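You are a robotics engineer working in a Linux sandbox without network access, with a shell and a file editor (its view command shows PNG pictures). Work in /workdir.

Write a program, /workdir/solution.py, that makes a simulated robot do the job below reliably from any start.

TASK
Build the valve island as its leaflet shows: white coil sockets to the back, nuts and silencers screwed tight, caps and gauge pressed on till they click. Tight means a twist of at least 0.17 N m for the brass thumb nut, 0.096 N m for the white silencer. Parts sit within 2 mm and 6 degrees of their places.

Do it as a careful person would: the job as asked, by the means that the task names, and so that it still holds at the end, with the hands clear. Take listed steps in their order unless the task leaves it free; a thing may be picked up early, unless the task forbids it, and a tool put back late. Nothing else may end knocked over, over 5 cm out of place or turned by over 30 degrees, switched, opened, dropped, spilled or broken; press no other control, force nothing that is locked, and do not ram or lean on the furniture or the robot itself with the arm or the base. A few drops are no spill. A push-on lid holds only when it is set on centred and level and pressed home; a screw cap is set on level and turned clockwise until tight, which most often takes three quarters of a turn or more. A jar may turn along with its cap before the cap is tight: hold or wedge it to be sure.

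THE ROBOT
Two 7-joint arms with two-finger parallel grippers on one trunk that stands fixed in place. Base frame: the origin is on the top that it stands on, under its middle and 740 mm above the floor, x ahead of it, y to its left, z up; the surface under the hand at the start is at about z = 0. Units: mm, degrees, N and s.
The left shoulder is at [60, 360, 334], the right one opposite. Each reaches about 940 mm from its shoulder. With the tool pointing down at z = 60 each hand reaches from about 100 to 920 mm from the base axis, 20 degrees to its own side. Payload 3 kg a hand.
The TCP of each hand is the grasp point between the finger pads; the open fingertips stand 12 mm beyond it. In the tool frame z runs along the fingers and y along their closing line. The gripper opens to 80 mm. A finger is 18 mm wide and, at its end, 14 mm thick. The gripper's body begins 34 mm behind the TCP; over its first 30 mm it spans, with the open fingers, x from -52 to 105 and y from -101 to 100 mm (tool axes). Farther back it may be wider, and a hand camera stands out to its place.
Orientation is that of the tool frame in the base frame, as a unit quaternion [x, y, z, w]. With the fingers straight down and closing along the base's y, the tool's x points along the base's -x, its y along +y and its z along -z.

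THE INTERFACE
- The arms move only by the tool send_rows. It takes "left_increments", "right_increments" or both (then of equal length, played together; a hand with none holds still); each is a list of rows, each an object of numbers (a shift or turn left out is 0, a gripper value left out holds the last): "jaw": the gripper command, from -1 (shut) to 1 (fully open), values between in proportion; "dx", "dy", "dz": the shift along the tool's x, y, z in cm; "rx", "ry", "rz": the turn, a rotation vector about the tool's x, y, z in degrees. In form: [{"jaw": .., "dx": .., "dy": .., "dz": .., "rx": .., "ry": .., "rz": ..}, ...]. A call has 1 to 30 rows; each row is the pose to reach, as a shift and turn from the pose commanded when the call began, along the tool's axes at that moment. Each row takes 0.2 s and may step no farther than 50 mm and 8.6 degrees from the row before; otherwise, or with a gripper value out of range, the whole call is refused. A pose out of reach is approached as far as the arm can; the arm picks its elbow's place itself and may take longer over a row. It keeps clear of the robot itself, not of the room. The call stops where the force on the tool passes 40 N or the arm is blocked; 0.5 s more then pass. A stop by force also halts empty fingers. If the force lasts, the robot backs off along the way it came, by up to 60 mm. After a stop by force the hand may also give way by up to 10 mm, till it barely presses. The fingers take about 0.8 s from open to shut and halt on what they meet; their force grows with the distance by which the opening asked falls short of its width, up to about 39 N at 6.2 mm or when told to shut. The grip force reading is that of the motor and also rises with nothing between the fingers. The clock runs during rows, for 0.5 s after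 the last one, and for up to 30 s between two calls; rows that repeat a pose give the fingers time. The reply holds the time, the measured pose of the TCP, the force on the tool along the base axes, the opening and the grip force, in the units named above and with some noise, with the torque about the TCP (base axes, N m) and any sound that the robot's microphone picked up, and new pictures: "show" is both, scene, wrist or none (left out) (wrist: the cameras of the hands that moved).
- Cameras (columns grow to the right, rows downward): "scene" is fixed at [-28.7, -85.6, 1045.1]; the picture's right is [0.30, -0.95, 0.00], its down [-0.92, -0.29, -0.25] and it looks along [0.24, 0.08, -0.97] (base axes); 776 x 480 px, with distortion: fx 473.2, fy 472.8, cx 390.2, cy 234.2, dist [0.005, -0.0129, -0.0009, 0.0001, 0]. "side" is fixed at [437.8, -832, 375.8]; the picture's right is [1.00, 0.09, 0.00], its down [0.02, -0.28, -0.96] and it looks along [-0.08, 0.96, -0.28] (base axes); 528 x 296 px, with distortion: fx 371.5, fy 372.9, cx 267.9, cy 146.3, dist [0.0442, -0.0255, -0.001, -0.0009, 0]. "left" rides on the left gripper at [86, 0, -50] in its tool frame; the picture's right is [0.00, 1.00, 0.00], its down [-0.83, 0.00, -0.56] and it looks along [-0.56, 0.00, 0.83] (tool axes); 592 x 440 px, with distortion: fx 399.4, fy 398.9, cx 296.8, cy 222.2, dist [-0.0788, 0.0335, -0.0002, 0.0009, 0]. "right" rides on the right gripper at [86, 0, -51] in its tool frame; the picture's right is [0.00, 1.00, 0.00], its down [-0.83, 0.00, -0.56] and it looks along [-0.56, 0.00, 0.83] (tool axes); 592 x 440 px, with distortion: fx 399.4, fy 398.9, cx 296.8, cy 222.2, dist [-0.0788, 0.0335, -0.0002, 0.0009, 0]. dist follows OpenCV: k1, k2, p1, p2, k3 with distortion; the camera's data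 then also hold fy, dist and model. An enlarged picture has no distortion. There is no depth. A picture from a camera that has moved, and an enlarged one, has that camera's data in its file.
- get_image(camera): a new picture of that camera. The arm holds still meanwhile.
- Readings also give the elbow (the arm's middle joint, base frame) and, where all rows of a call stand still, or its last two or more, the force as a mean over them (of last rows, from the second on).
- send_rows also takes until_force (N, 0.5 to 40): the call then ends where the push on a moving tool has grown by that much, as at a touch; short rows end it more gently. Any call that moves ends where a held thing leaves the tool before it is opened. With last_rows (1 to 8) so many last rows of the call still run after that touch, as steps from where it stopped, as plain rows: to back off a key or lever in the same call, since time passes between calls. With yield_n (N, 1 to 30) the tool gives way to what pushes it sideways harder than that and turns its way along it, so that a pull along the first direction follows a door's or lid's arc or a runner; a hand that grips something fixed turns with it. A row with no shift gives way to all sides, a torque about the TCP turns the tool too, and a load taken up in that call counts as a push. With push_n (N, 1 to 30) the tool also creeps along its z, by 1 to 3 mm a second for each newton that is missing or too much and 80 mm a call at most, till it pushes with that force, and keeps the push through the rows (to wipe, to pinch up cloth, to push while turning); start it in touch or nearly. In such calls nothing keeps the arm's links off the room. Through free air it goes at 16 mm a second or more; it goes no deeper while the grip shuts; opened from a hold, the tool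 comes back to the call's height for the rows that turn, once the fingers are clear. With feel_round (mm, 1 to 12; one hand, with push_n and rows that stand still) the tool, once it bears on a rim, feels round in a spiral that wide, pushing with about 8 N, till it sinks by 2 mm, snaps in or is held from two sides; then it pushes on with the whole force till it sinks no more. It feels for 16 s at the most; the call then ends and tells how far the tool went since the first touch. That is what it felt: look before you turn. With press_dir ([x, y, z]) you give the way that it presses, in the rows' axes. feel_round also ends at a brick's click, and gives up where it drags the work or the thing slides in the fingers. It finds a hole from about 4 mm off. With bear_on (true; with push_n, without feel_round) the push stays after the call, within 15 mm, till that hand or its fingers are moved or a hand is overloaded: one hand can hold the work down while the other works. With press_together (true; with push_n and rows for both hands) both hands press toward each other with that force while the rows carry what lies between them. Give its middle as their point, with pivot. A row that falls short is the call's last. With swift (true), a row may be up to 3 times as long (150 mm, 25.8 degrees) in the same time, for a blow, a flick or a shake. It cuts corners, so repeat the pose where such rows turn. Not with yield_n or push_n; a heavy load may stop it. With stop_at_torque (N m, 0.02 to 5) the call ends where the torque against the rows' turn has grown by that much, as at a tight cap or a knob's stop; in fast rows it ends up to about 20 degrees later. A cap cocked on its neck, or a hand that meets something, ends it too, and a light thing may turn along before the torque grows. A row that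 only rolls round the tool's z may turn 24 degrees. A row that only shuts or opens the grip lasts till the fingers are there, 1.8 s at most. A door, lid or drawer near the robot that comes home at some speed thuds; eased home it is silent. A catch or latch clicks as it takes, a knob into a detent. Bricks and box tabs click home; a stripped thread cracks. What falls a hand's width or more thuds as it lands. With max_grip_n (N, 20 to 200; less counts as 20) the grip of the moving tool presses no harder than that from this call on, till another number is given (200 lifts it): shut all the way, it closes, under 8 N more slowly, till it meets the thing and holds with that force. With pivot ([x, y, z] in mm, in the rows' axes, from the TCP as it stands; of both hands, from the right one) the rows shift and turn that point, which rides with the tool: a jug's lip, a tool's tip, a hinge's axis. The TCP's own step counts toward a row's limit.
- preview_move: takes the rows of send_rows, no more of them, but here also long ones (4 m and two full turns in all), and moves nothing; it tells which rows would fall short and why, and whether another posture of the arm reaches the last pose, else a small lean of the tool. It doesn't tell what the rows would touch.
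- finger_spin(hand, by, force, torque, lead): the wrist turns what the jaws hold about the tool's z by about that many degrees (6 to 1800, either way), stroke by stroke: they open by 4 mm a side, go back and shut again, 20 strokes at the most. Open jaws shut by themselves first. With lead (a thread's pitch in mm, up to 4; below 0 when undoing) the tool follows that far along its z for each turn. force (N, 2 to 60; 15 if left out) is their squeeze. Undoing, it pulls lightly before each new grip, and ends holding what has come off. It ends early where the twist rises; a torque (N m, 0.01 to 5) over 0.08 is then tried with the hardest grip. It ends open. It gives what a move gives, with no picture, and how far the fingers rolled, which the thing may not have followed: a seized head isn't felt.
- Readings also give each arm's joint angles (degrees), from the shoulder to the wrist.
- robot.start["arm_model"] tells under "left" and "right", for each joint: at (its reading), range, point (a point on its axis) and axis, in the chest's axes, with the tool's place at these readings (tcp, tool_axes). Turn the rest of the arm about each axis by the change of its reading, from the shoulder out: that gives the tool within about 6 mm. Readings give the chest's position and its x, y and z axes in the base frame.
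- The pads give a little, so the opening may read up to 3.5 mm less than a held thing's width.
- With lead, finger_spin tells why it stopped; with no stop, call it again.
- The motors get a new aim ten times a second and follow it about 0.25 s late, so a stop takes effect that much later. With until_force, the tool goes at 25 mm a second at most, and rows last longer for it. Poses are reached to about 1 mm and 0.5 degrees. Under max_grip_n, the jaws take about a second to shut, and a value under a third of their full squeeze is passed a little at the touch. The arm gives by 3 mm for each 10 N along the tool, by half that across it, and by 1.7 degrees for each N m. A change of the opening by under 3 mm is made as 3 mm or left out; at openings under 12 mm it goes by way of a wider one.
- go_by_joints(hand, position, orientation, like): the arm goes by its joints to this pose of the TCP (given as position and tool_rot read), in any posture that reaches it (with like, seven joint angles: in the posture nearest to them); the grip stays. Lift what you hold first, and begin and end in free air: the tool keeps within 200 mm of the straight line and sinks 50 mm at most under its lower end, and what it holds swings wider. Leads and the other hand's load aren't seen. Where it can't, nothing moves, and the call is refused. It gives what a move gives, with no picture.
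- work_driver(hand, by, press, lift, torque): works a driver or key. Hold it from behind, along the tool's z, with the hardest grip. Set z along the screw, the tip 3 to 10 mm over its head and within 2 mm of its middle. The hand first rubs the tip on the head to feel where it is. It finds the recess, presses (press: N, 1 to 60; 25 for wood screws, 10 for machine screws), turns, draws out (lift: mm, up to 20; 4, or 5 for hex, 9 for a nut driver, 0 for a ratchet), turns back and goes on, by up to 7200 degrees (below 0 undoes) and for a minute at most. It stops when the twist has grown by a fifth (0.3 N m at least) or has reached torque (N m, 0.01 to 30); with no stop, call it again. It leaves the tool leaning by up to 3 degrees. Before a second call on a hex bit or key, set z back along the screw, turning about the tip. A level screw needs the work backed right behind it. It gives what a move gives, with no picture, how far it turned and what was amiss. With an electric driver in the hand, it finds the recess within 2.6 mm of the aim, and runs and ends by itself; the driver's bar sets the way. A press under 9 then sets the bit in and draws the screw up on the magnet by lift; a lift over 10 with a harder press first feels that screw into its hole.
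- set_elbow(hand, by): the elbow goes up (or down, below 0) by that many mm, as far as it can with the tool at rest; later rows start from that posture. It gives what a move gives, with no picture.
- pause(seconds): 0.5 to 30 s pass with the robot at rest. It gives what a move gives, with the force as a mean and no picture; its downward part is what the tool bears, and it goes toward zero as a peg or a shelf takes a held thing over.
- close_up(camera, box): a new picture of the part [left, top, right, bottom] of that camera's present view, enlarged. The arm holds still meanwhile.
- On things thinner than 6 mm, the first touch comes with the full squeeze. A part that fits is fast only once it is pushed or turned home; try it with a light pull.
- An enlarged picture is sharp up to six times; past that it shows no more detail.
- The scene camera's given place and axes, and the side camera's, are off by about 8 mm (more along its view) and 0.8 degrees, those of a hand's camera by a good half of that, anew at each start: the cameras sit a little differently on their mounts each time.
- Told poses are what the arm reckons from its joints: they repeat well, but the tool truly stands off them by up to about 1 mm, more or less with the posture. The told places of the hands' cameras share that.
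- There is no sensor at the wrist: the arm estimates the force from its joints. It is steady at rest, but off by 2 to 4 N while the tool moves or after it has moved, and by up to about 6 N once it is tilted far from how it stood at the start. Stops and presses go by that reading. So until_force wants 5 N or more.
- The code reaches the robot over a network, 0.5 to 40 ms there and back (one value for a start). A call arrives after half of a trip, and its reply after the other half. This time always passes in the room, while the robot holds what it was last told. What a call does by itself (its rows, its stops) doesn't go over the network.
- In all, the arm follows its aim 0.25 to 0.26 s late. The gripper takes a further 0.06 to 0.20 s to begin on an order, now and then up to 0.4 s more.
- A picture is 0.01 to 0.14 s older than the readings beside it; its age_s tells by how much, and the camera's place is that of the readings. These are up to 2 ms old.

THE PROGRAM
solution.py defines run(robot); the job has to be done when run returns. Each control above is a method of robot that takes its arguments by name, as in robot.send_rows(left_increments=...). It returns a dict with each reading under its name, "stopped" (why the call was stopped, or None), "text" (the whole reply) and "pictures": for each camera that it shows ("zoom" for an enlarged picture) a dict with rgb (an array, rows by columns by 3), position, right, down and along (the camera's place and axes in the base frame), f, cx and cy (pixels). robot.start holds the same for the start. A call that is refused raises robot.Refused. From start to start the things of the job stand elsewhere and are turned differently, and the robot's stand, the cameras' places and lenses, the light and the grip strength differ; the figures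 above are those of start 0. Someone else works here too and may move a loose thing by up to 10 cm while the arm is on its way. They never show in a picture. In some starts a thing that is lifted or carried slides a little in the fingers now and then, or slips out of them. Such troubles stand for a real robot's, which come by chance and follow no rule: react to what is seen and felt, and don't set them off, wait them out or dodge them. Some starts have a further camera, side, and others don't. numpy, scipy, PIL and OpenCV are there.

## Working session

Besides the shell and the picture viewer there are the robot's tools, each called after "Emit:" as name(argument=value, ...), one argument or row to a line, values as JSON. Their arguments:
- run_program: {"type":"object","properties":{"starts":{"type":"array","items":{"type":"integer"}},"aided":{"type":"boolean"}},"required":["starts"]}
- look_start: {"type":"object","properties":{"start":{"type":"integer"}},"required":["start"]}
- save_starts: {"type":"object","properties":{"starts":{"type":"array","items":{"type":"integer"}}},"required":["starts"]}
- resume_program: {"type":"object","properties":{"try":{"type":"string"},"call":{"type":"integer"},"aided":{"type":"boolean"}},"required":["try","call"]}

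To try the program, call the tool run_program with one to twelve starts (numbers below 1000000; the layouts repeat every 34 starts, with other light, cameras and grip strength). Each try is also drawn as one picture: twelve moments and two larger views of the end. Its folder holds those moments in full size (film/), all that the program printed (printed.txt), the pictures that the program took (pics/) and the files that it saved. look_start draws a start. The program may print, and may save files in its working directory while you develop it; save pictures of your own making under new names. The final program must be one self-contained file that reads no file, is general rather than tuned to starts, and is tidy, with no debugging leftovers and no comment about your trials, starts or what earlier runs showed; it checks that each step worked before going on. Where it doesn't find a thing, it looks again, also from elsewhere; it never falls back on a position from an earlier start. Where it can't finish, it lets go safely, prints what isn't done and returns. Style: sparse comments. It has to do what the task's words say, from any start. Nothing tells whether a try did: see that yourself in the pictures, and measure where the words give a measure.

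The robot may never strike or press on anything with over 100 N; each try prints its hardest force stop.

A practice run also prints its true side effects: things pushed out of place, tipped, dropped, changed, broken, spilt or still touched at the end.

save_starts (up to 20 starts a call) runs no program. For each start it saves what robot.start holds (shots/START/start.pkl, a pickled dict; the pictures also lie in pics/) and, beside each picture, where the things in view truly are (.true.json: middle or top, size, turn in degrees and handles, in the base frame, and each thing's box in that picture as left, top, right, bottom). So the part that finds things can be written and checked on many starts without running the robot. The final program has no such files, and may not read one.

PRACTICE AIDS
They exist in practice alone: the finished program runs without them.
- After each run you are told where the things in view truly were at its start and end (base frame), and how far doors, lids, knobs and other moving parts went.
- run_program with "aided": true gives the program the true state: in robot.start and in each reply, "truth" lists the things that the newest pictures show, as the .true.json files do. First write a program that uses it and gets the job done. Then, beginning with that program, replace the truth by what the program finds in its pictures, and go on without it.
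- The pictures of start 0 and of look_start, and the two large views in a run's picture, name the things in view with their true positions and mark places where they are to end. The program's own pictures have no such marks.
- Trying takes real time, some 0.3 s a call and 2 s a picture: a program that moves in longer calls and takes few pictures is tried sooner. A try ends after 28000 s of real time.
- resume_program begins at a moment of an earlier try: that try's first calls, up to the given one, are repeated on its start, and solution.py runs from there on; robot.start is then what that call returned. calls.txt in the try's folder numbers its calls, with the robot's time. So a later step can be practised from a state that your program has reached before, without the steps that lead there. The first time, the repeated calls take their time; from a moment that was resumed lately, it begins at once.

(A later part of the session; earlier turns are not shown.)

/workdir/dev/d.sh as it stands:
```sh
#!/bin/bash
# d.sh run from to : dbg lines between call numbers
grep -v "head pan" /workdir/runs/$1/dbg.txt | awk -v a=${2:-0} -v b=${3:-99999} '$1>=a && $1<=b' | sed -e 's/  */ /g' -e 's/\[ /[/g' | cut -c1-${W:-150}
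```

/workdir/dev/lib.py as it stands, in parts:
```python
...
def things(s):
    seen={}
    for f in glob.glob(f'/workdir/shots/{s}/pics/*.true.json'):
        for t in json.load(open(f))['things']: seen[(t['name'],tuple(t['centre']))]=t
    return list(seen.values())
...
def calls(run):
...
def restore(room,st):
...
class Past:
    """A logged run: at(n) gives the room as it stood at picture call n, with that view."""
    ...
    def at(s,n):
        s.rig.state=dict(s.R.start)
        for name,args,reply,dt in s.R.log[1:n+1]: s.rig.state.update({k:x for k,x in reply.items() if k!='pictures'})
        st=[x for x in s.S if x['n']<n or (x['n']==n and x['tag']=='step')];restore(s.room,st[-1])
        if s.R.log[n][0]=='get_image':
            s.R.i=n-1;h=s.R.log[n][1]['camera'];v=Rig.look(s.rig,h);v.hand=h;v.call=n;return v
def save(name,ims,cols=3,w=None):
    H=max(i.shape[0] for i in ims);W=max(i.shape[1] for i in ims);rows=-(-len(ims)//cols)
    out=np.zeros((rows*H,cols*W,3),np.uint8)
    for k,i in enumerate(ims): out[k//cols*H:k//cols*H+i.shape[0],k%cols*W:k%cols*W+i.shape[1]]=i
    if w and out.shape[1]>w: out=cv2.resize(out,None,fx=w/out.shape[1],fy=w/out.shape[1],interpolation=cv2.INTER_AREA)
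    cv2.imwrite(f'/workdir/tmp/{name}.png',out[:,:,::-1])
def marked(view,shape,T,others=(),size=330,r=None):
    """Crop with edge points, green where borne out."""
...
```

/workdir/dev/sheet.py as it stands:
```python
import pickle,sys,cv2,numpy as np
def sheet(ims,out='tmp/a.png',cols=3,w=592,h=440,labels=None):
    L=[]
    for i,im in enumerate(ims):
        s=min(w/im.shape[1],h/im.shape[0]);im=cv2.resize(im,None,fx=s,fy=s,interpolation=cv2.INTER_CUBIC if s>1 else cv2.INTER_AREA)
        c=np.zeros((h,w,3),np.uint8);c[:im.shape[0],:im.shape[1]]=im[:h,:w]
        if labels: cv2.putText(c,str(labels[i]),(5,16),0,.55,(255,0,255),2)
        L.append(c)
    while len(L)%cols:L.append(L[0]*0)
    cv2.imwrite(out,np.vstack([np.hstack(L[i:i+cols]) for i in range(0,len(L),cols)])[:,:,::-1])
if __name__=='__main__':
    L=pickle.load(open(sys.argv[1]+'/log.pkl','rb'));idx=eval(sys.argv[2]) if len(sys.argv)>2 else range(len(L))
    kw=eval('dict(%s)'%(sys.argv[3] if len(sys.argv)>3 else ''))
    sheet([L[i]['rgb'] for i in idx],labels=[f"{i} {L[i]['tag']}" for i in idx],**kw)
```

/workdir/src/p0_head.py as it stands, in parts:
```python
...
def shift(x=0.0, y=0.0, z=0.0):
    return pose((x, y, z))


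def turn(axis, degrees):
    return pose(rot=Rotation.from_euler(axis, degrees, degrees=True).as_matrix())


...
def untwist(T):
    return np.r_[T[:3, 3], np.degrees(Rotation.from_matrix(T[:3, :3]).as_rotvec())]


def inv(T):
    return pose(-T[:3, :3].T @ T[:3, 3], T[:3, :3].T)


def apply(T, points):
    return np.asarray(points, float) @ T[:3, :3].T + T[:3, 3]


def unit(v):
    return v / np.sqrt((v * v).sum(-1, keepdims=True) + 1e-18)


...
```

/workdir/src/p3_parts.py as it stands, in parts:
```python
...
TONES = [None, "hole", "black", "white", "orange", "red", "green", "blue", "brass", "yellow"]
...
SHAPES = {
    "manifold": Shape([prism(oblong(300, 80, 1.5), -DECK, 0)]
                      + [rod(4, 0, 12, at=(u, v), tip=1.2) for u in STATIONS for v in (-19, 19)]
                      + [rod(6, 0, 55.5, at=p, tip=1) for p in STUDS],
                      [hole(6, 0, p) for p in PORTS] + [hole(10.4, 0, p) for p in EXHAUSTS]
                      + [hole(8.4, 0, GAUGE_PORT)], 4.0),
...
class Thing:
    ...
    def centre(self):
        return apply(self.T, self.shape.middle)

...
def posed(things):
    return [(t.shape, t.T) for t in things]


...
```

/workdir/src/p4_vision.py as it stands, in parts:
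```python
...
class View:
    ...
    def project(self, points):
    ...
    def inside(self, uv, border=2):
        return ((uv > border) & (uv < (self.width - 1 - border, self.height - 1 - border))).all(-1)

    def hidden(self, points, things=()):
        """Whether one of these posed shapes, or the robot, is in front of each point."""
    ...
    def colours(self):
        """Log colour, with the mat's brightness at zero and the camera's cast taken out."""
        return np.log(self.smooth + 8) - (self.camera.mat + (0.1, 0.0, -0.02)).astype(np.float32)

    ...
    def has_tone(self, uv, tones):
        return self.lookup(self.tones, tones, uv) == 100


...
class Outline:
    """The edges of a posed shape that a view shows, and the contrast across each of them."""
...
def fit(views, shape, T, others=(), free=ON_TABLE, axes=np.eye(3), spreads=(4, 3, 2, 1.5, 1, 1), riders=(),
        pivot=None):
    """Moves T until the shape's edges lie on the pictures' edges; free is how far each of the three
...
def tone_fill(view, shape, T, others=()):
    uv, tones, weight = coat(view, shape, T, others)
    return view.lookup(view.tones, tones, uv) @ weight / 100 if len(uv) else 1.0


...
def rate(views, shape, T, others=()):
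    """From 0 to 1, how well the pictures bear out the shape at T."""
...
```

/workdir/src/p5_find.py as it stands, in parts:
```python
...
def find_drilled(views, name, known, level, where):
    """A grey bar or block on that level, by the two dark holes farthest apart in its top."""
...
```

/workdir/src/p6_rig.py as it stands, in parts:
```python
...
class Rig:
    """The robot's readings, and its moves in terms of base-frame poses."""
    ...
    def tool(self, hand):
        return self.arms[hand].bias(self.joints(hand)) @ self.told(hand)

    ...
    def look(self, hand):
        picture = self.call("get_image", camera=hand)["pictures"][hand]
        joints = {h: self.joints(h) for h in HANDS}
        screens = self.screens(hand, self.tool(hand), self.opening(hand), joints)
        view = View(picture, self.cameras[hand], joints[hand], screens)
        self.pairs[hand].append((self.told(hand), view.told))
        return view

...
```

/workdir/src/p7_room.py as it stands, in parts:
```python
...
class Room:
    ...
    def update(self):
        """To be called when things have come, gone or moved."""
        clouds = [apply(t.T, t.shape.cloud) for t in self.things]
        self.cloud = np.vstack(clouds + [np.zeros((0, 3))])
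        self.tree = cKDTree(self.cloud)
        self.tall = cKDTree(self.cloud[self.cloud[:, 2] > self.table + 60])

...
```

```bash
cd /workdir; W=125 dev/d.sh 009_start2 201 380 | grep -v "stops so far" | awk '{ if ($2=="stop") printf "%s ", $3; else print }' | head -60
```

```text
201 drift [-0.18 -0.01 -0.15 0.04]
201 verify [-0.23 -0.16 -1.53 -0.15 0.25 -0.33] 0.81
201 STEP red valve t 365.8
201 plan left at [204. 526. 35.] tilt 0 slant 30 30 w 9 23 lift 0.0 0.0 cost 20.09 to manifold 
210 confirm [-0.05 -0.05 -0.03] 0.74
8.22 222 in_hand [0. 0. 0. 0. -0. 0.] 0.06 op [8.4, 35.9]
222 drift [-0.38 0.08 -0.31 0. ]
17.33 27.23 27.43 27.73 28.03 27.23 26.43 27.33 26.33 238 peck None
240 in_hand [0. 0. 0. 0. -0. 0.] 0.06 op [8.4, 35.9]
240 drift [-0.33 0.05 -0.54 -0. ]
12.26 21.96 24.37 24.97 24.77 23.77 22.76 24.87 24.26 256 peck None
257 TROUBLE the red valve does not go in
269 plan left at [204. 526. 35.] tilt 0 slant 40 40 w 9 23 lift 0.0 0.0 cost 20.39 to manifold 
278 TROUBLE the red valve is not where it was
279 search red valve [203.86 526.43 34.69]
283 inspect [204. 526. 15.] 0.78
283 found [198. 537. 35.] 0 0.78
283 plan left at [198. 537. 35.] tilt 0 slant 10 10 w 9 23 lift 0.0 0.0 cost 20.92 to manifold 
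288 TROUBLE the arm cannot go down there
288 plan left at [198. 537. 35.] tilt 0 slant 50 50 w 9 23 lift 0.0 0.0 cost 24.12 to manifold 
294 confirm [-0. -0.55 -0.22] 0.91
306 in_hand [0.45 0.02 0.05 0. -2.35 -0.6 ] 0.8 op [8.4, 35.9]
306 drift [-0.46 0.14 -0.2 0.04]
8.86 310 peck 0.66
313 drift [-0.28 0.04 -0.19 0.04]
313 verify [0.24 0.46 -1.27 0.02 0.1 0.03] 0.93
313 STEP green valve t 545.8
313 plan right at [461. 255. 35.] tilt 0 slant 0 0 w 9 23 lift 0.0 0.0 cost 3.94 to manifold 
321 confirm [0.06 0.79 -0.62] 0.72
330 in_hand [-0.46 0.08 0.09 0.09 -0.08 -0.11] 0.72 op [18.4, 8.6]
330 drift [0.3 0.43 -0.3 -0.04]
332 peck 0.29
335 drift [-0.09 -0.11 -0.01 0.04]
335 verify [-0.32 -0.15 -0.4 -0.68 0.52 0.59] 0.56
335 STEP bar t 578.8
335 plan left at [467. 421. 18.] tilt 0 slant 10 10 w 16 30 lift 0.0 2.0 cost 14.36 to manifold 
343 confirm [-0.34 -0.31 0.08] 0.92
354 in_hand [-0.01 0.04 0.07 -0.01 -0.29 0.04] 0.66 op [15.4, 22.7]
354 drift [-0.74 -0.03 -0.14 -0. ]
356 peck 2.6
359 drift [-0.5 -0.05 -0.11 0. ]
359 TROUBLE the bar is not home
359 plan right at [277. 130. 71.] tilt 2 slant 0 2 w 16 30 lift 0.0 1.0 cost 3.98 to manifold 
367 confirm [-0.81 0.2 -0.1 ] 0.82
375 in_hand [0.44 0.05 -0. -0.01 -0.32 -0.05] 0.84 op [29.7, 15.7]
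375 drift [0.28 0.11 0.11 -0.02]
377 peck 0.95
380 drift [0.05 -0.16 0.24 -0.01]
380 verify [0.05 -0.2 0.55 0.25 -0.54 -0.04] 0.89
380 STEP nut t 646.5
380 plan right at [375. 123. 8.] tilt 0 slant 0 0 w 24.5 38.5 lift 0.0 0.0 cost 6.25 to manifold 
```

```bash
cd /workdir; W=125 dev/d.sh 009_start9 100 400 | grep -v "stops so far" | awk '{ if ($2=="stop") printf "%s ", $3; else print }' | head -70
```

```text
103 confirm [-0.19 -0.32 -0.11] 0.98
112 in_hand [1.5 -0.07 1.26 0.03 0.09 -0.05] 0.57 op [66.6, 51.3]
112 drift [-0.04 -0.02 0.16 0.06]
9.3 9.4 118 peck 5.8
121 drift [-0.08 0.02 0.04 -0.01]
121 verify [0.09 -0.01 -0.02 0.18 -0.24 -0.03] 0.94
121 STEP seal t 215.6
122 plan right at [371. 344. 17.] tilt 0 slant 10 10 w 52 66 lift 0.0 5.0 cost 13.71 to manifold 
128 confirm [-0.17 0.34 0.06] 0.99
137 in_hand [-0.25 -0.11 -0.32 0.29 -0.05 -0.16] 0.69 op [66.6, 51.6]
137 drift [-0.35 -0.03 0.14 0. ]
139 peck 5.08
142 drift [-0.2 -0.05 0.17 -0.03]
142 verify [-0.26 0.14 0.06 -0.3 -0.16 0.11] 0.96
142 STEP block t 250.0
143 plan right at [64. 192. 16.] tilt 0 slant 10 10 w 22 36 lift 0.0 0.0 cost 14.56 to manifold 
148 confirm [0.07 -0.01 0.52] 0.7
157 in_hand [-1.9 -0.04 1.98 -0.08 3.23 0.02] 0.93 op [66.6, 21.9]
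157 drift [-0.13 -0.31 -0.09 -0. ]
159 peck 0.11
162 drift [-0.26 -0.17 0.08 0.03]
162 verify [-0.06 -0.54 -1.12 0.45 -0. 0.28] 0.97
162 STEP blue valve t 282.2
163 plan right at [186. 131. 35.] tilt 0 slant 0 0 w 9 23 lift 0.0 0.0 cost 4.93 to manifold 
168 confirm [0.3 -0.19 -0.03] 0.68
176 in_hand [-0.82 -0.09 1.53 0.07 -0.39 -0.35] 0.76 op [66.6, 8.4]
176 drift [-0.14 -0.24 -0.13 -0. ]
178 peck -0.48
181 drift [-0.34 -0.25 -0.32 0.01]
181 verify [-0.05 0.24 -0.89 0.43 0.52 0.41] 0.78
181 STEP red valve t 312.6
181 plan right at [194. 210. 35.] tilt 0 slant 0 0 w 9 23 lift 0.0 0.0 cost 6.4 to manifold 
186 confirm [-0.44 0.04 0.61] 0.73
194 in_hand [-1.56 0.16 0.59 0.08 1.57 -0.59] 0.59 op [66.6, 8.4]
194 drift [-0.57 -0.02 0.02 0.11]
196 peck -0.14
199 drift [-0.47 0.06 -0.06 0.03]
199 verify [0.46 0.17 -0.86 -0.45 -0.82 -0.46] 0.8
199 STEP green valve t 340.4
199 plan left at [84. -6. 35.] tilt 0 slant 40 40 w 9 23 lift 0.0 0.0 cost 25.38 to manifold 
208 confirm [0.1 0.14 -0.11] 0.71
10.15 221 in_hand [0. 0. 0. -0. -0. -0.] 0.03 op [7.8, 22.5]
221 drift [0.41 -0.61 -0.54 0.02]
19.6 30.1 30.4 30.2 30.2 30.3 30.5 30.2 30.0 237 peck None
239 in_hand [0. 0. 0. -0. -0. -0.] 0.07 op [8.1, 22.5]
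239 drift [0.45 -0.55 -0.45 0.29]
6.81 17.12 17.81 17.32 17.42 17.32 18.01 17.32 17.22 255 peck None
256 TROUBLE the green valve does not go in
17.28 269 plan right at [84. -7. 35.] tilt 0 slant 40 40 w 9 23 lift 0.0 0.0 cost 29.5 to manifold 
278 confirm [2.07 0.87 2.18] 0.63
288 in_hand [-0.17 -0.22 0.04 1.31 0.06 1.47] 0.78 op [23.4, 8.7]
288 drift [-0.13 -0.1 0.27 0.06]
290 peck 0.58
293 drift [0.01 0.28 -0.04 -0.35]
293 verify [0.26 -0.73 -0.44 -0.09 -0.32 1.46] 0.71
293 STEP bar t 488.7
294 plan left at [421. 252. 18.] tilt 0 slant 0 0 w 16 30 lift 0.0 0.0 cost 8.24 to manifold 
302 confirm [-0.22 0.04 0.01] 0.98
313 in_hand [-0. -0.2 -0.04 -0.01 -0.05 0. ] 0.64 op [15.6, 22.5]
313 drift [-0.28 -0.12 -0.36 -0.09]
315 peck 0.62
318 drift [0.32 0.07 -0.05 0.01]
318 verify [0.2 0.24 0.71 -0.23 -0.6 -0.05] 0.96
318 STEP nut t 528.9
318 plan left at [186. -183. 8.] tilt 0 slant 0 0 w 24.5 38.5 lift 0.0 0.0 cost 4.0 to manifold 
324 confirm [-0.51 0.14 0.62] 0.71
327 TROUBLE the nut was not gripped
328 plan left at [185. -183. 8.] tilt 0 slant 0 0 w 24.5 38.5 lift 0.0 0.0 cost 5.27 to manifold 
333 TROUBLE the nut is not where it was
334 search nut [185.12 -183.29 7.65]
```

```bash
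cd /workdir/dev; cat > t32.py <<'E'
from lib import *
ims=[]
for run,n in (('009_start2',222),('009_start2',306),('009_start9',221),('009_start9',288),('009_start9',324),('009_start9',333)):
    P=Past(run)
    v=P.at(n); ims.append(v.rgb.copy())
    l=P.room.loads[v.hand]
    if l:
        o=Outline(v,l[0].shape,v.tool@l[1],())
        for p in o.uv: cv2.circle(ims[-1],tuple(int(x) for x in p),1,(255,0,255),-1)
save('a',ims,3,1500)
E
timeout 300 python3 -u t32.py
```

```text
(no output)
```

View /workdir/tmp/a.png

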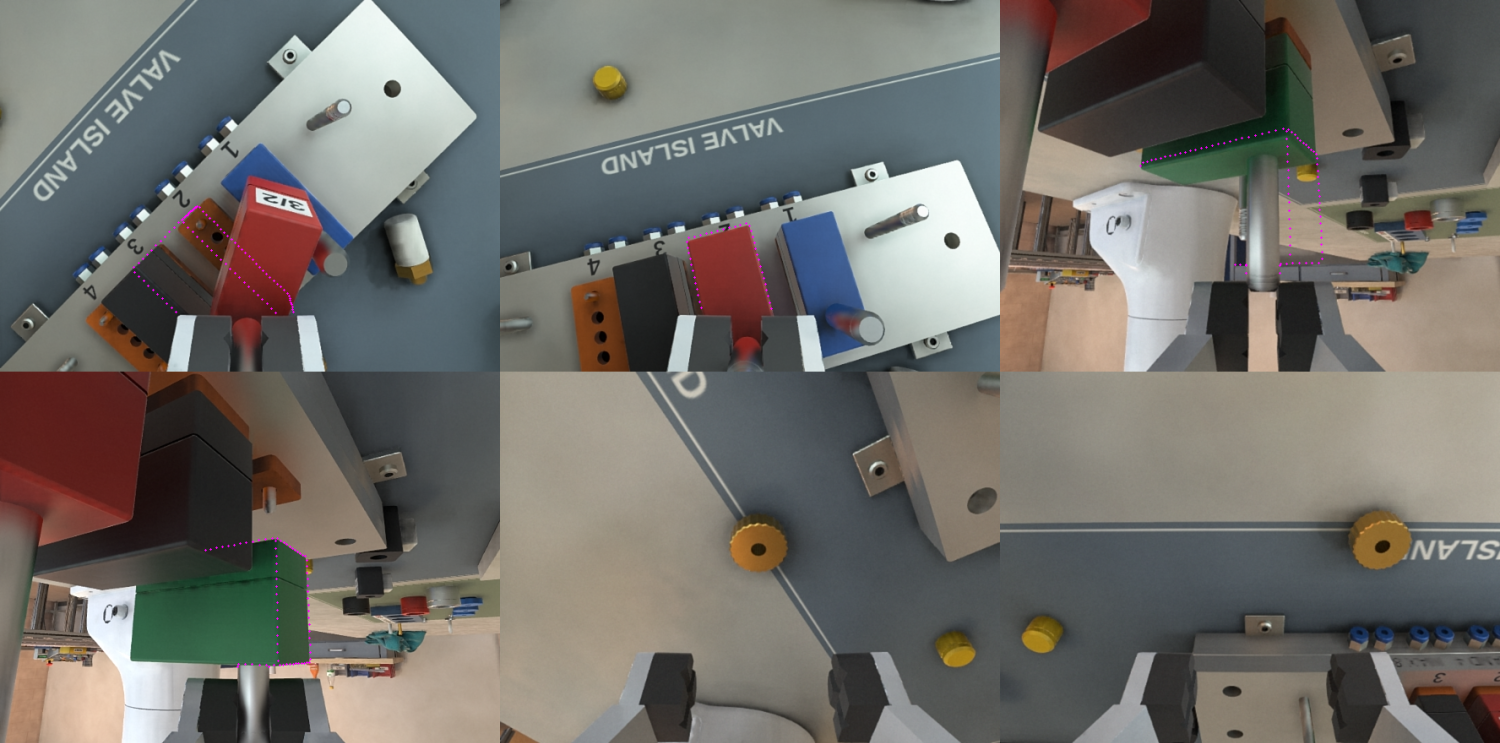

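```bash
cd /workdir/dev; cat > t34.py <<'E'
from lib import *
import re,collections
def raw(s):
    L=[]
    with open(f'/workdir/runs/009_start{s}/calls.pkl','rb') as f:
        while True:
            try: L.append(pickle.load(f))
            except Exception: return L
sc=collections.defaultdict(list);ops=collections.defaultdict(list)
for s in (1,2,4,6,17,27,0,3,7,9,12,16):
    L=raw(s);step=None
    for line in open(f'/workdir/runs/009_start{s}/dbg.txt'):
        w=line.split()
        if len(w)>2 and w[1]=='STEP': step=w[2]
        if len(w)>1 and w[1]=='plan': hand=w[2]
        if 'not gripped' in line:
            n=int(w[0]);print(s,n,step,[(L[k][2].get(hand+'_opening'),L[k][2].get(hand+'_gripper_force'),round(L[k][2][hand+'_position'][2],1)) for k in (n-2,n-1)],L[n-1][2].get('stopped'))
        if len(w)>1 and w[1]=='in_hand':
            x=[float(a) for a in re.findall(r'-?\d+\.?\d*',line.split('in_hand')[1])]
            sc[step].append(x[6]);ops[step].append(x[7+(hand=='right')])
for k in sc: print(k,len(sc[k]),np.percentile(sc[k],[0,10,25,50,90]),np.percentile(ops[k],[0,10,50,100]))
E
timeout 300 python3 -u t34.py; cd ..; python3 - <<'E'
import pickle
L=[]
with open('/workdir/runs/009_start2/calls.pkl','rb') as f:
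    for i in range(224): L.append(pickle.load(f))
for i in range(210,223):
    n,a,r,dt=L[i];print(i,n,r.get('left_position'),r.get('left_wrist_force'),r.get('left_opening'),r.get('heard'),(r.get('stopped') or r.get('refused') or '')[:50])
L=[]
with open('/workdir/runs/009_start9/calls.pkl','rb') as f:
    for i in range(224): L.append(pickle.load(f))
for i in range(208,222):
    n,a,r,dt=L[i];print(i,n,r.get('left_position'),r.get('left_wrist_force'),r.get('left_opening'),r.get('heard'),(r.get('stopped') or r.get('refused') or '')[:50])
E
```

```text
2 703 nut [(38.6, 0.1, 14.1), (0.0, 21.7, 14.2)] None
17 335 nut [(38.5, 0.1, 14.5), (0.0, 21.0, 14.4)] None
9 327 nut [(38.7, 0.1, 14.2), (0.0, 22.3, 14.1)] None
seal 47 [0.34 0.59 0.64 0.75 0.97] [21.2  39.24 51.4  51.6 ]
block 13 [0.85 0.87 0.89 0.9  0.93] [21.8 21.8 51.8 51.9]
blue 11 [0.33 0.35 0.53 0.71 0.76] [8.4 8.4 8.5 8.7]
red 12 [0.06 0.11 0.58 0.66 0.77] [8.4  8.4  8.45 8.7 ]
green 10 [0.03 0.07 0.7  0.74 0.78] [7.8  8.07 8.65 8.7 ]
bar 7 [0.6  0.62 0.65 0.71 0.84] [15.4  15.46 15.6  15.7 ]
nut 8 [0.43 0.5  0.61 0.8  0.87] [23.3  23.37 23.8  24.4 ]
silencer 65 [0.17 0.39 0.43 0.5  0.67] [16.3  16.54 17.   17.1 ]
gauge 12 [0.48 0.51 0.57 0.86 0.9 ] [38.2 38.4 38.5 38.9]
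210 get_image None None None None 
211 send_rows [214.7, 534.6, 48.8] [0.9, -1.0, -2.5] 22.4 None 
212 send_rows [214.8, 534.5, 48.8] [1.1, -1.3, -2.4] 8.4 None 
213 send_rows [214.8, 534.8, 179.6] [0.7, -0.9, -3.0] 8.4 None 
214 go_by_joints [215.1, 535.1, 268.6] [-0.2, -0.6, -5.0] 8.4 None 
215 go_by_joints [188.5, 467.1, 139.9] [0.6, 0.0, -6.2] 8.4 None 
216 go_by_joints [240.7, 308.1, 117.6] [0.7, 0.3, -6.0] 8.4 None 
217 go_by_joints [306.4, 146.5, 269.7] [-0.2, 1.6, -3.9] 8.4 None 
218 go_by_joints [305.8, 146.5, 179.4] [-1.1, 1.7, -2.6] 8.4 None 
219 preview_move None None None None 
220 send_rows [305.9, 145.9, 122.0] [-1.0, -0.3, -3.9] 8.4 None 
221 send_rows [306.3, 145.3, 110.0] [-1.0, -0.1, -3.7] 8.4 None stopped in row 8 (left hand): the force on the too
222 get_image None None None None 
208 get_image None None None None 
209 send_rows [83.5, -21.2, 50.2] [-0.3, 1.0, -3.9] 22.5 None 
210 send_rows [83.5, -21.3, 50.3] [-0.2, 0.7, -3.8] 8.7 None 
211 send_rows [83.5, -19.4, 179.3] [0.6, 0.5, -5.6] 7.8 None 
212 go_by_joints [83.4, -19.9, 349.7] [-0.1, -0.4, -2.7] 7.8 None 
213 go_by_joints [150.8, -38.9, 239.2] [0.3, 0.7, -4.3] 7.8 None 
214 go_by_joints [185.4, -42.3, 144.6] [0.4, -0.2, -4.1] 7.8 None 
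215 go_by_joints [207.5, -89.2, 161.1] [-0.9, -1.0, -3.5] 7.8 None 
216 go_by_joints [307.5, -120.4, 350.9] [-3.4, -0.2, -4.4] 7.8 None 
217 go_by_joints [307.4, -120.4, 180.3] [-2.5, -2.0, -3.1] 7.8 None 
218 preview_move None None None None 
219 send_rows [307.1, -120.0, 122.0] [-3.8, -0.9, -4.3] 7.8 None 
220 send_rows [306.9, -120.5, 112.6] [-3.5, -2.0, -1.6] 7.8 None stopped in row 7 (left hand): the force on the too
221 get_image None None None None 
```

```bash
cd /workdir; W=125 dev/d.sh 009_start9 327 345 | grep -E "found|plan"; W=125 dev/d.sh 009_start17 325 360 | grep -E "found|plan|TROU"; W=125 dev/d.sh 009_start2 695 725 | grep -E "found|plan|TROU";  echo; W=125 dev/d.sh 009_start1 145 249 | grep -v "stops so far" | awk '{ if ($2=="stop") printf "%s ", $3; else print }' | head -40;  W=125 dev/d.sh 009_start27 145 205 | grep -v "stops so far" | awk '{ if ($2=="stop") printf "%s ", $3; else print }' | head -30
```

```text
328 plan left at [185. -183. 8.] tilt 0 slant 0 0 w 24.5 38.5 lift 0.0 0.0 cost 5.27 to manifold 
337 found [184. -130. 8.] 0 0.7
337 plan left at [184. -130. 8.] tilt 0 slant 0 0 w 24.5 38.5 lift 0.0 0.0 cost 5.02 to manifold 
335 TROUBLE the nut was not gripped
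336 plan right at [356. -73. 8.] tilt 0 slant 0 0 w 24.5 38.5 lift 0.0 0.0 cost 3.41 to manifold 
341 TROUBLE the nut is not where it was
346 found [368. -157. 8.] 0 0.71
346 plan left at [368. -157. 8.] tilt 0 slant 0 0 w 24.5 38.5 lift 0.0 0.0 cost 4.55 to (array([420., 160., 0.]), 0, 0) 
360 TROUBLE the nut slipped out of the fingers
703 TROUBLE the nut was not gripped
704 plan right at [419. 81. 8.] tilt 0 slant 0 0 w 24.5 38.5 lift 0.0 0.0 cost 1.82 to manifold 
709 TROUBLE the nut is not where it was
713 found [416. -1. 8.] 0 0.7
713 plan right at [416. -1. 8.] tilt 0 slant 0 0 w 24.5 38.5 lift 0.0 0.0 cost 3.43 to manifold 

145 drift [-0.17 0.07 -0.09 -0.02]
145 verify [-0.04 0.06 -0.04 0.21 0.16 -0.58] 0.99
145 STEP block t 264.9
146 plan right at [231. 401. 16.] tilt 0 slant 0 0 w 22 36 lift 0.0 0.0 cost 11.13 to manifold 
149 TROUBLE go_by_joints was refused: it found no way there; nothing moved
150 plan left at [231. 401. 16.] tilt 0 slant 0 0 w 22 36 lift 0.0 0.0 cost 18.24 to manifold 
157 TROUBLE the arm cannot go down there
157 plan right at [231. 401. 16.] tilt 0 slant 0 0 w 22 36 lift 0.0 0.0 cost 20.13 to manifold 
163 TROUBLE go_by_joints was refused: it found no way there; nothing moved
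164 plan left at [231. 401. 16.] tilt 0 slant 50 50 w 22 36 lift 0.0 0.0 cost 23.98 to manifold 
171 confirm [0.62 -0.4 0.27] 0.4
179 in_hand [-1.03 0.1 0.84 0.58 -0.73 -0.13] 0.87 op [21.8, 36.3]
179 drift [-0.1 0.64 -0.65 0.02]
181 peck -0.6
184 drift [-0.22 0.39 -0.01 -0.02]
184 TROUBLE the block is not home
185 plan right at [292. 12. 47.] tilt 1 slant 10 11 w 52 66 lift 0.0 0.0 cost 5.78 to manifold 
193 confirm [1.38 -0.25 1.65] 0.68
201 in_hand [-0.44 -0.01 -1.35 -0.07 3. 0.89] 0.9 op [35.9, 51.8]
201 drift [-0.24 -0.06 0.12 0.02]
203 peck -0.49
206 drift [-0.15 -0.27 -0.15 -0.03]
206 verify [-0.68 0.19 -1.33 -0.18 3.49 -0.11] 0.8
206 STEP blue valve t 357.3
207 plan right at [90. 175. 34.] tilt 0 slant 10 10 w 9 23 lift 0.0 0.0 cost 7.52 to manifold 
212 confirm [0.35 0.48 -0.09] 0.56
216 > go_by_joints {'stopped': 'stopped (right hand): the held thing left the tool; the commanded pose', 'heard': 'thud', 'st
216 TROUBLE the arm did not arrive (stopped (right hand): the held thing left the tool; the commanded pose is now the measure
216 TROUBLE the blue valve slipped out of the fingers
216 search blue valve [238.4 114.6 160.47]
219 inspect [238. 115. 15.] None
222 changes
230 inspect [99. 101. 34.] 0.7
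230 found [99. 102. 34.] 0 0.7
230 plan right at [99. 102. 34.] tilt 0 slant 0 0 w 9 23 lift 0.0 0.0 cost 3.37 to manifold 
236 confirm [-0.06 0.47 -1.08] 0.72
244 in_hand [-0.11 0.3 0. 0.05 0.16 -1.25] 0.56 op [79.9, 8.5]
244 drift [-0.52 -0.18 -0.16 -0.01]
246 peck 0.15
249 drift [-0.52 0.13 0.05 -0.02]
145 drift [-0.05 -0.17 -0.16 0.01]
145 verify [-0.04 0.23 0.23 0.43 -0.13 0.12] 0.95
145 STEP block t 261.6
146 plan right at [418. 109. 16.] tilt 0 slant 0 0 w 52 66 lift 0.0 0.0 cost 4.87 to manifold 
152 confirm [-0.19 0.01 -0.67] 0.47
161 in_hand [-0.65 0.18 1.12 0.08 1.14 -0.42] 0.95 op [80.0, 51.9]
161 drift [-0.07 0.07 -0.16 -0.1 ]
163 peck -0.33
166 drift [0.18 -0.12 -0.27 -0.06]
166 TROUBLE the block is not home
167 plan right at [292. 13. 47.] tilt 3 slant 10 14 w 52 66 lift 0.0 0.0 cost 6.0 to manifold 
175 confirm [1.33 0. 0.33] 0.69
178 > send_rows {'stopped': 'stopped in row 5 (right hand): the held thing left the tool; the comma', 'stopped in row 5 (righ
179 TROUBLE the block slipped out of the fingers
179 search block [293.02 13.05 146.53]
187 inspect [293. 13. 15.] 0.74
187 found [292. 13. 48.] 2 0.74
187 plan left at [292. 13. 48.] tilt 2 slant 0 2 w 52 66 lift 0.0 0.0 cost 6.76 to manifold 
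192 confirm [-0.15 -0.1 1.87] 0.78
200 in_hand [-0.98 0.08 -0.02 2. 1.43 0.8 ] 0.9 op [51.9, 79.5]
200 drift [0.04 -0.07 0.04 0.06]
202 peck 0.06
205 drift [0.02 -0.08 -0.2 0.01]
205 verify [0.73 -0.27 -1.83 -0.36 -3.41 0.23] 0.85
205 STEP blue valve t 361.1
```

```bash
cd /workdir/runs/009_start6; ls; ls film | tail -4; for f in *.json; do echo $f; head -c 600 $f; echo; done 2>/dev/null | head -20; cat printed.txt | tail -12 | cut -c1-200
```

```text
calls.pkl
calls.txt
dbg.txt
film
film.png
pics
printed.txt
solution.py
states.pkl
08_4845s.png
09_6022s.png
10_7128s.png
11_8463s.png
*.json

nut: the nut does not get tight
nut: the nut does not get tight
nut: the nut does not get tight
nut: the nut does not get tight
nut: the nut does not get tight
nut: the nut does not get tight
nut: the nut does not get tight
nut: the nut does not get tight
nut: the nut does not get tight
nut: the nut does not get tight
FAILED nut
wall 10436 cpu 133
```

```bash
cd /workdir; W=135 dev/d.sh 009_start16 0 420 | grep -v "stops so far" | grep -E "STEP|TROU|plan|found|search" | awk '{ if ($2=="stop") printf "%s ", $3; else print }' | head -64
```

```text
67 search bar None
115 TROUBLE go_by_joints was refused: it found no way there; nothing moved
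118 found None
118 search holder None
137 found [440. -69. 8.] 0 0.8
137 search silencer [354.48 330.54 9.03]
176 found [440. -68. 27.] 0 0.46
179 STEP seal t 327.2
179 plan right at [323. 326. 17.] tilt 0 slant 0 0 w 52 66 lift 0.0 3.0 cost 7.14 to manifold 
198 STEP seal t 359.4
199 plan right at [325. 379. 17.] tilt 0 slant 10 10 w 52 66 lift 0.0 5.0 cost 13.1 to manifold 
217 STEP seal t 391.0
218 plan left at [330. 482. 17.] tilt 0 slant 20 20 w 52 66 lift 0.0 6.0 cost 15.54 to (array([440., 380., 0.]), 0, 0) 
236 plan left at [440. 380. 3.] tilt 0 slant 10 10 w 52 66 lift 5.0 0.0 cost 15.16 to manifold 
254 STEP seal t 453.7
255 plan right at [329. 429. 17.] tilt 0 slant 20 20 w 52 66 lift 0.0 6.0 cost 18.67 to manifold 
282 STEP block t 500.5
283 plan right at [137. 138. 16.] tilt 0 slant 0 0 w 52 66 lift 0.0 0.0 cost 6.78 to manifold 
301 STEP blue valve t 530.1
302 plan left at [198. 523. 35.] tilt 0 slant 40 40 w 9 23 lift 0.0 0.0 cost 19.12 to manifold 
323 STEP red valve t 567.8
323 plan right at [357. 114. 35.] tilt 0 slant 0 0 w 9 23 lift 0.0 0.0 cost 4.05 to manifold 
343 STEP green valve t 600.8
343 plan right at [440. 254. 35.] tilt 0 slant 0 0 w 9 23 lift 0.0 0.0 cost 3.61 to manifold 
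362 TROUBLE the green valve is not home
362 plan right at [293. 80. 65.] tilt 1 slant 0 1 w 9 23 lift 0.0 0.0 cost 3.98 to manifold 
380 STEP bar t 652.0
380 search bar
```

```bash
cd /workdir/dev; sed -n '/^def find_drilled/,/^def /p' ../src/p5_find.py; sed -n '/^def rate/,/^def /p;/^def tone_fill/,/^def /p' ../src/p5_find.py ../src/p4_vision.py; python3 - <<'E'
from lib import *
for t in things(16):
    if 'bar' in t['name'] or 'seal' in t['name']: print({k:t[k] for k in t if k not in('box','handles')})
P=Past('009_start16');print(P.pics[:60])
E
```

```text
def find_drilled(views, name, known, level, where):
    """A grey bar or block on that level, by the two dark holes farthest apart in its top."""
    shape, others, guesses = SHAPES[name], posed(known), []
    top, span = level + shape.corners[:, 2].max(), {"bar": 176.0, "holder": 120.6}[name]
    for view in views:
        light = view.colours.mean(2)
        size = int(14 * view.focal[0] / (view.eye[2] - top)) | 1
        dark = cv2.morphologyEx(light, cv2.MORPH_BLACKHAT, np.ones((size, size)))
        dark = cv2.GaussianBlur(dark, (0, 0), size / 8)
        rows, cols = np.nonzero((dark == cv2.dilate(dark, np.ones((size, size)))) & (dark > 0.17))
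        if len(rows) < 2:
            continue
        dots = view.on_level(np.c_[cols, rows], top)
        keep = where(dots) & (unit(view.eye - dots)[:, 2] > 0.5)
        keep[keep] = ~view.hidden(dots[keep], others)
        dots, depths = dots[keep], dark[rows, cols][keep]
        for i, j in zip(*np.nonzero(np.triu(abs(np.linalg.norm(dots[:, None] - dots, axis=2) - span) < 4))):
            way = dots[j] - dots[i]
            between = view.project(dots[i] + np.r_[0.1:0.35:6j, 0.65:0.9:6j][:, None] * way)
            if view.has_tone(between, TONES.index("white")).mean() > 0.7:
                T = shift(*(dots[i] + way / 2)[:2], level) @ turn("z", np.degrees(np.arctan2(way[1], way[0])))
                guesses.append((min(depths[i], depths[j]) - view.sample(light, between).std(), view, T))
    best = Thing(name, None, 0.0)
    for _, view, T in sorted(guesses, key=lambda g: -g[0])[:40]:
        T = fit([view], shape, T, others, spreads=(2, 1))
        if best.score < SURE and rate([view], shape, T, others) > 0.4:
            seeing = best_views(views, apply(T, shape.middle) + 12 * UP, others)
            T = fit(seeing, shape, T, others, spreads=(3, 2, 1))
            best = max(best, Thing(name, T, rate(seeing, shape, T, others)), key=lambda t: t.score)
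    return [best] if best.score > LIKELY else []


def find_leaflet(views, island, lefts):
def tone_fill(view, shape, T, others=()):
    uv, tones, weight = coat(view, shape, T, others)
    return view.lookup(view.tones, tones, uv) @ weight / 100 if len(uv) else 1.0


def best_slide(view, shape, T, slides, blur, others=()):
def rate(views, shape, T, others=()):
    """From 0 to 1, how well the pictures bear out the shape at T."""
    total, weights, most = 0.0, 1e-6, 0.0
    for view in views:
        o = Outline(view, shape, T, others, 3.0)
        if o.count >= 12:
            painted = o.rim & (o.tones >= TONES.index("orange"))
            spill = view.has_tone(o.uv[painted] + 4 * o.normal[painted], o.tones[painted]).sum() / (o.rim.sum() + 1)
            weight = o.weight.sum() * o.share
            total += weight * o.agreement() * (0.2 + 0.8 * tone_fill(view, shape, T, others)) * (1 - spill)
            weights += weight
            most = max(most, o.share)
    return total / weights * min(1.0, most / 0.4)
{'name': 'orange seal plate', 'centre': [332.0, 482.0, 17.0], 'size': [22.0, 52.0, 5.0], 'yaw': -93.0, 'tilt': 0, 'foot_top_z': [14.0, 19.0]}
{'name': 'orange seal plate', 'centre': [329.0, 430.0, 17.0], 'size': [22.0, 52.0, 5.0], 'yaw': -93.0, 'tilt': 0, 'foot_top_z': [14.0, 19.0]}
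{'name': 'orange seal plate', 'centre': [327.0, 378.0, 17.0], 'size': [22.0, 52.0, 5.0], 'yaw': -93.0, 'tilt': 0, 'foot_top_z': [14.0, 19.0]}
{'name': 'orange seal plate', 'centre': [324.0, 326.0, 17.0], 'size': [22.0, 52.0, 5.0], 'yaw': -93.0, 'tilt': 0, 'foot_top_z': [14.0, 19.0]}
{'name': 'clamp bar', 'centre': [398.0, 400.0, 18.0], 'size': [198.0, 16.0, 8.0], 'yaw': -93.0, 'tilt': 0, 'foot_top_z': [14.0, 22.0]}
[5, 10, 13, 16, 18, 21, 24, 27, 29, 32, 36, 47, 52, 54, 56, 58, 61, 64, 67, 70, 72, 76, 81, 83, 89, 94, 100, 105, 109, 112, 118, 122, 126, 131, 133, 135, 137, 142, 144, 146, 148, 150, 152, 156, 158, 160, 164, 169, 171, 176, 179, 185, 193, 198, 204, 212, 217, 226, 241, 249]
```

```bash
cd /workdir/dev; cat > t35.py <<'E'
from lib import *
P=Past('009_start16');P.at(179)
T0=shift(398,400,14)@turn('z',-93)
vs=[]
st=[x for x in P.S if x['tag']=='step'][0]
for n in P.pics:
    if n>118 or P.R.log[n][1]['camera']=='scene': continue
    P.rig.state=dict(P.R.start)
    for name,args,reply,dt in P.R.log[1:n+1]: P.rig.state.update({k:x for k,x in reply.items() if k!='pictures'})
    restore(P.room,st);P.R.i=n-1;v=Rig.look(P.rig,P.R.log[n][1]['camera']);v.call=n
    if v.inside(v.project(apply(T0,[[88,0,8],[-88,0,8]])),0).all(): vs.append(v)
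print([v.call for v in vs])
ims=[]
for v in vs[:6]:
    T=fit([v],SHAPES['bar'],T0,(),spreads=(3,2,1));print(v.call,untwist(inv(T0)@T),rate([v],SHAPES['bar'],T),tone_fill(v,SHAPES['bar'],T),[ (t.score,t.centre) for t in find_drilled([v],'bar',[],14,lambda p:np.ones(len(p),bool))])
    ims.append(marked(v,SHAPES['bar'],T,size=480))
save('a',ims,3)
E
timeout 500 python3 -u t35.py
```

```text
Traceback (most recent call last):
  File "/workdir/dev/t35.py", line 2, in <module>
    P=Past('009_start16');P.at(179)
                          ~~~~^^^^^
  File "/workdir/dev/lib.py", line 106, in at
    s.R.i=n-1;h=s.R.log[n][1]['camera'];v=Rig.look(s.rig,h);v.hand=h;v.call=n;return v
                                          ~~~~~~~~^^^^^^^^^
  File "/workdir/src/p6_rig.py", line 100, in look
    screens = self.screens(hand, self.tool(hand), self.opening(hand), joints)
                                 ~~~~~~~~~^^^^^^
  File "/workdir/src/p6_rig.py", line 36, in tool
    return self.arms[hand].bias(self.joints(hand)) @ self.told(hand)
           ~~~~~~~~~^^^^^^
KeyError: 'scene'
```

View /workdir/tmp/a.png

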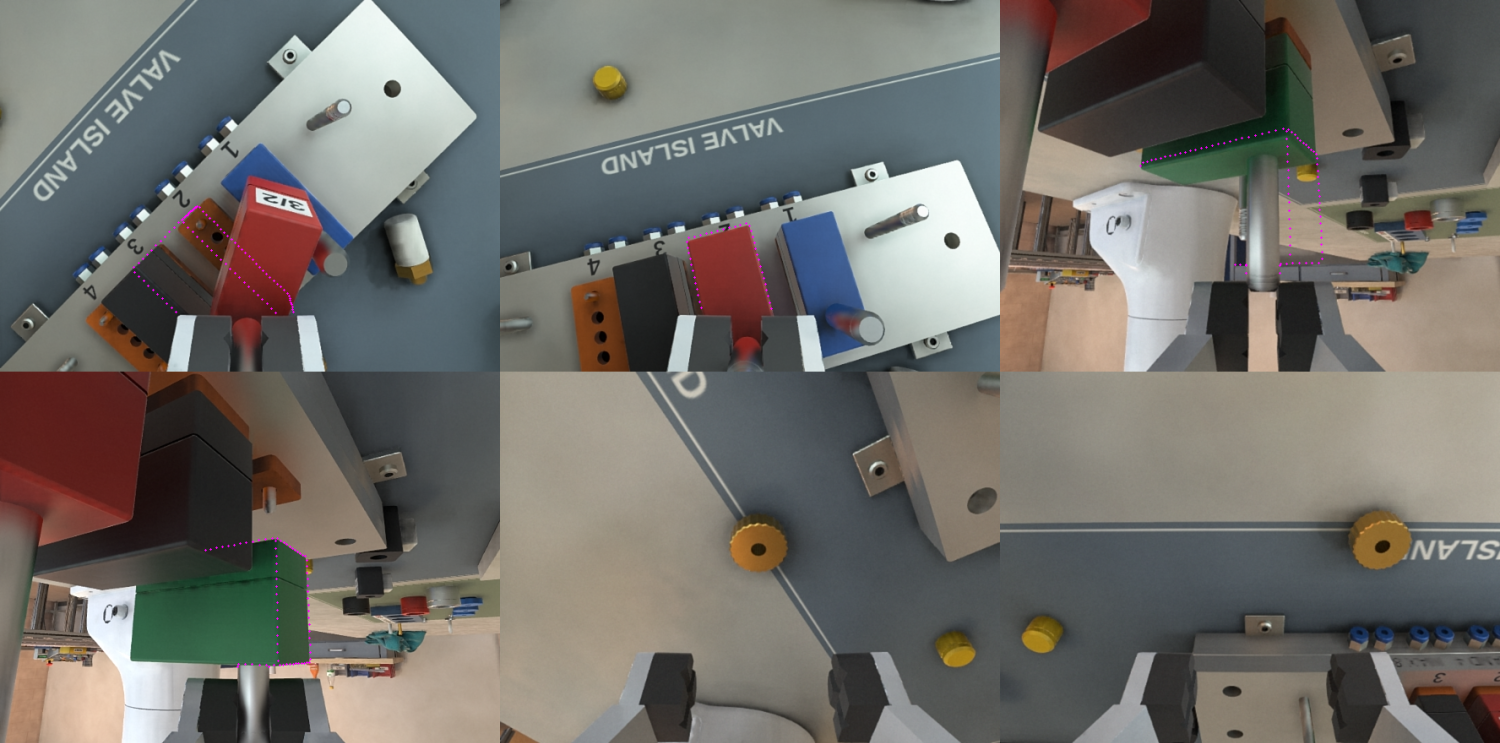

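```bash
cd /workdir/dev; rm -f ../tmp/a.png; sed -i 's/;P.at(179)//' t35.py; timeout 500 python3 -u t35.py
```

```text
[29, 70, 72, 112]
29 [-1.59 -1.77  0.   -0.    0.    0.48] 0.9474500037816458 1.0 []
70 [-2.23 -0.4  -0.    0.    0.    0.31] 0.8923694377654156 1.0 [(np.float64(0.8934312899688762), array([397.72, 402.24,  18.  ]))]
72 [-0.66 -0.74 -0.    0.   -0.    0.36] 0.9136855793512031 1.0 []
112 [-0.75 -0.93 -0.   -0.   -0.    0.45] 0.965998018268877 1.0 [(np.float64(0.5240289495505005), array([197.93, 279.62,  18.  ]))]
```

```bash
cd /workdir/dev; cat >> t35.py <<'E'
for view in vs:
    top=22;light = view.colours.mean(2)
    size = int(14 * view.focal[0] / (view.eye[2] - top)) | 1
    dark = cv2.morphologyEx(light, cv2.MORPH_BLACKHAT, np.ones((size, size)))
    dark = cv2.GaussianBlur(dark, (0, 0), size / 8)
    uv=view.project(apply(T0,[[88,0,8],[-88,0,8]])).astype(int)
    between=view.project(apply(T0,[[x,0,8] for x in np.r_[-70:-26:6j,26:70:6j]]))
    print(view.call,size,[dark[y-5:y+6,x-5:x+6].max().round(2) for x,y in uv],view.has_tone(between, TONES.index("white")).mean(),unit(view.eye-T0[:3,3])[2], view.hidden(apply(T0,[[88,0,8],[-88,0,8]]),posed([t for t in P.room.things if t.name!='strangers'])))
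print([(t.name,t.centre.round()) for t in P.room.things if t.name in('leaflet','strangers','rack')])
E
timeout 500 python3 -u t35.py | tail -5; grep -n "def has_tone" -B32 -A8 ../src/p4_vision.py | head -70
```

```text
29 13 [np.float32(0.67), np.float32(0.77)] 0.4166666666666667 0.9803526555176088 [False False]
70 13 [np.float32(0.5), np.float32(0.76)] 1.0 0.9519111817088838 [False False]
72 25 [np.float32(0.67), np.float32(0.74)] 0.6666666666666666 0.986487627111402 [False False]
112 13 [np.float32(0.69), np.float32(0.86)] 0.5 0.9970397997332364 [False False]
[('leaflet', array([601.,  72., 128.])), ('leaflet', array([ 605., -555.,  127.])), ('strangers', array([ 320., -411.,   13.]))]
108-                      "white": (light > -0.05) & (strength < 0.3) & (chroma[..., 1] > -0.05)}
109-            for name, (middle, spread, least) in PAINTS.items():
110-                planes[name] = (abs(wrap(hue - middle)) < spread) & (strength > least)
111-            tones = np.uint8([100 * planes[t] for t in TONES])
112-            tones[TONES.index("black")][~planes["black"] & (light < 0.25) & (strength < 0.2)] = 70
113-            for name, (middle, spread, least) in PAINTS.items():
114-                shaded = (light < -0.3) & (abs(wrap(hue - middle)) < 1.5 * spread) & (strength > 0.55 * least)
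115-                tones[TONES.index(name)][shaded & ~planes[name]] = 80
116-            self.cache["tones"] = tones
117-        return self.cache["tones"]
118-
119-    @property
120-    def ridges(self):
121-        """One plane for each of eight normals: up to 255 where a sharp edge stands out of grain and shading."""
122-        if "ridges" not in self.cache:
123-            x, y = np.meshgrid(*[np.arange(-7.0, 8.0)] * 2)
124-            image, planes = self.rgb @ np.vstack([np.full(3, 1 / 3), CHROMA]).T.astype(np.float32), []
125-            for angle in np.arange(8) * np.pi / 8:
126-                across, along = x * np.cos(angle) + y * np.sin(angle), y * np.cos(angle) - x * np.sin(angle)
127-                kernels = [across * np.exp(-0.5 * ((across / s) ** 2 + (along / 2) ** 2)) for s in (1.0, 3.0)]
128-                fine, broad = (np.sqrt(cv2.filter2D(image, -1, k / (k * across).sum()) ** 2 @ np.ones(3, np.float32))
129-                               for k in kernels)
130-                step = np.maximum(fine - 0.8 * broad, 0) ** 2
131-                floor = (1.5 * np.quantile(fine[::4, ::4], 0.3) + 0.004 * image[..., 0]) ** 2
132-                planes.append(255 * step / (step + floor))
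133-            self.cache["ridges"] = np.uint8(planes)
134-        return self.cache["ridges"]
135-
136-    def lookup(self, planes, which, uv):
137-        x, y = np.clip(np.rint(uv), 0, (self.width - 1, self.height - 1)).astype(int).T
138-        return planes[which, y, x].T
139-
140:    def has_tone(self, uv, tones):
141-        return self.lookup(self.tones, tones, uv) == 100
142-
143-
144-def lit(shape, T, points):
145-    """A weight that is small near the foot of a thing, where it stands in its own shade."""
146-    heights = shape.corners @ T[2, :3] + T[2, 3]
147-    return np.clip((points[:, 2] - heights.min()) / min(0.7 * np.ptp(heights), 18), 0.2, 1)
148-
```

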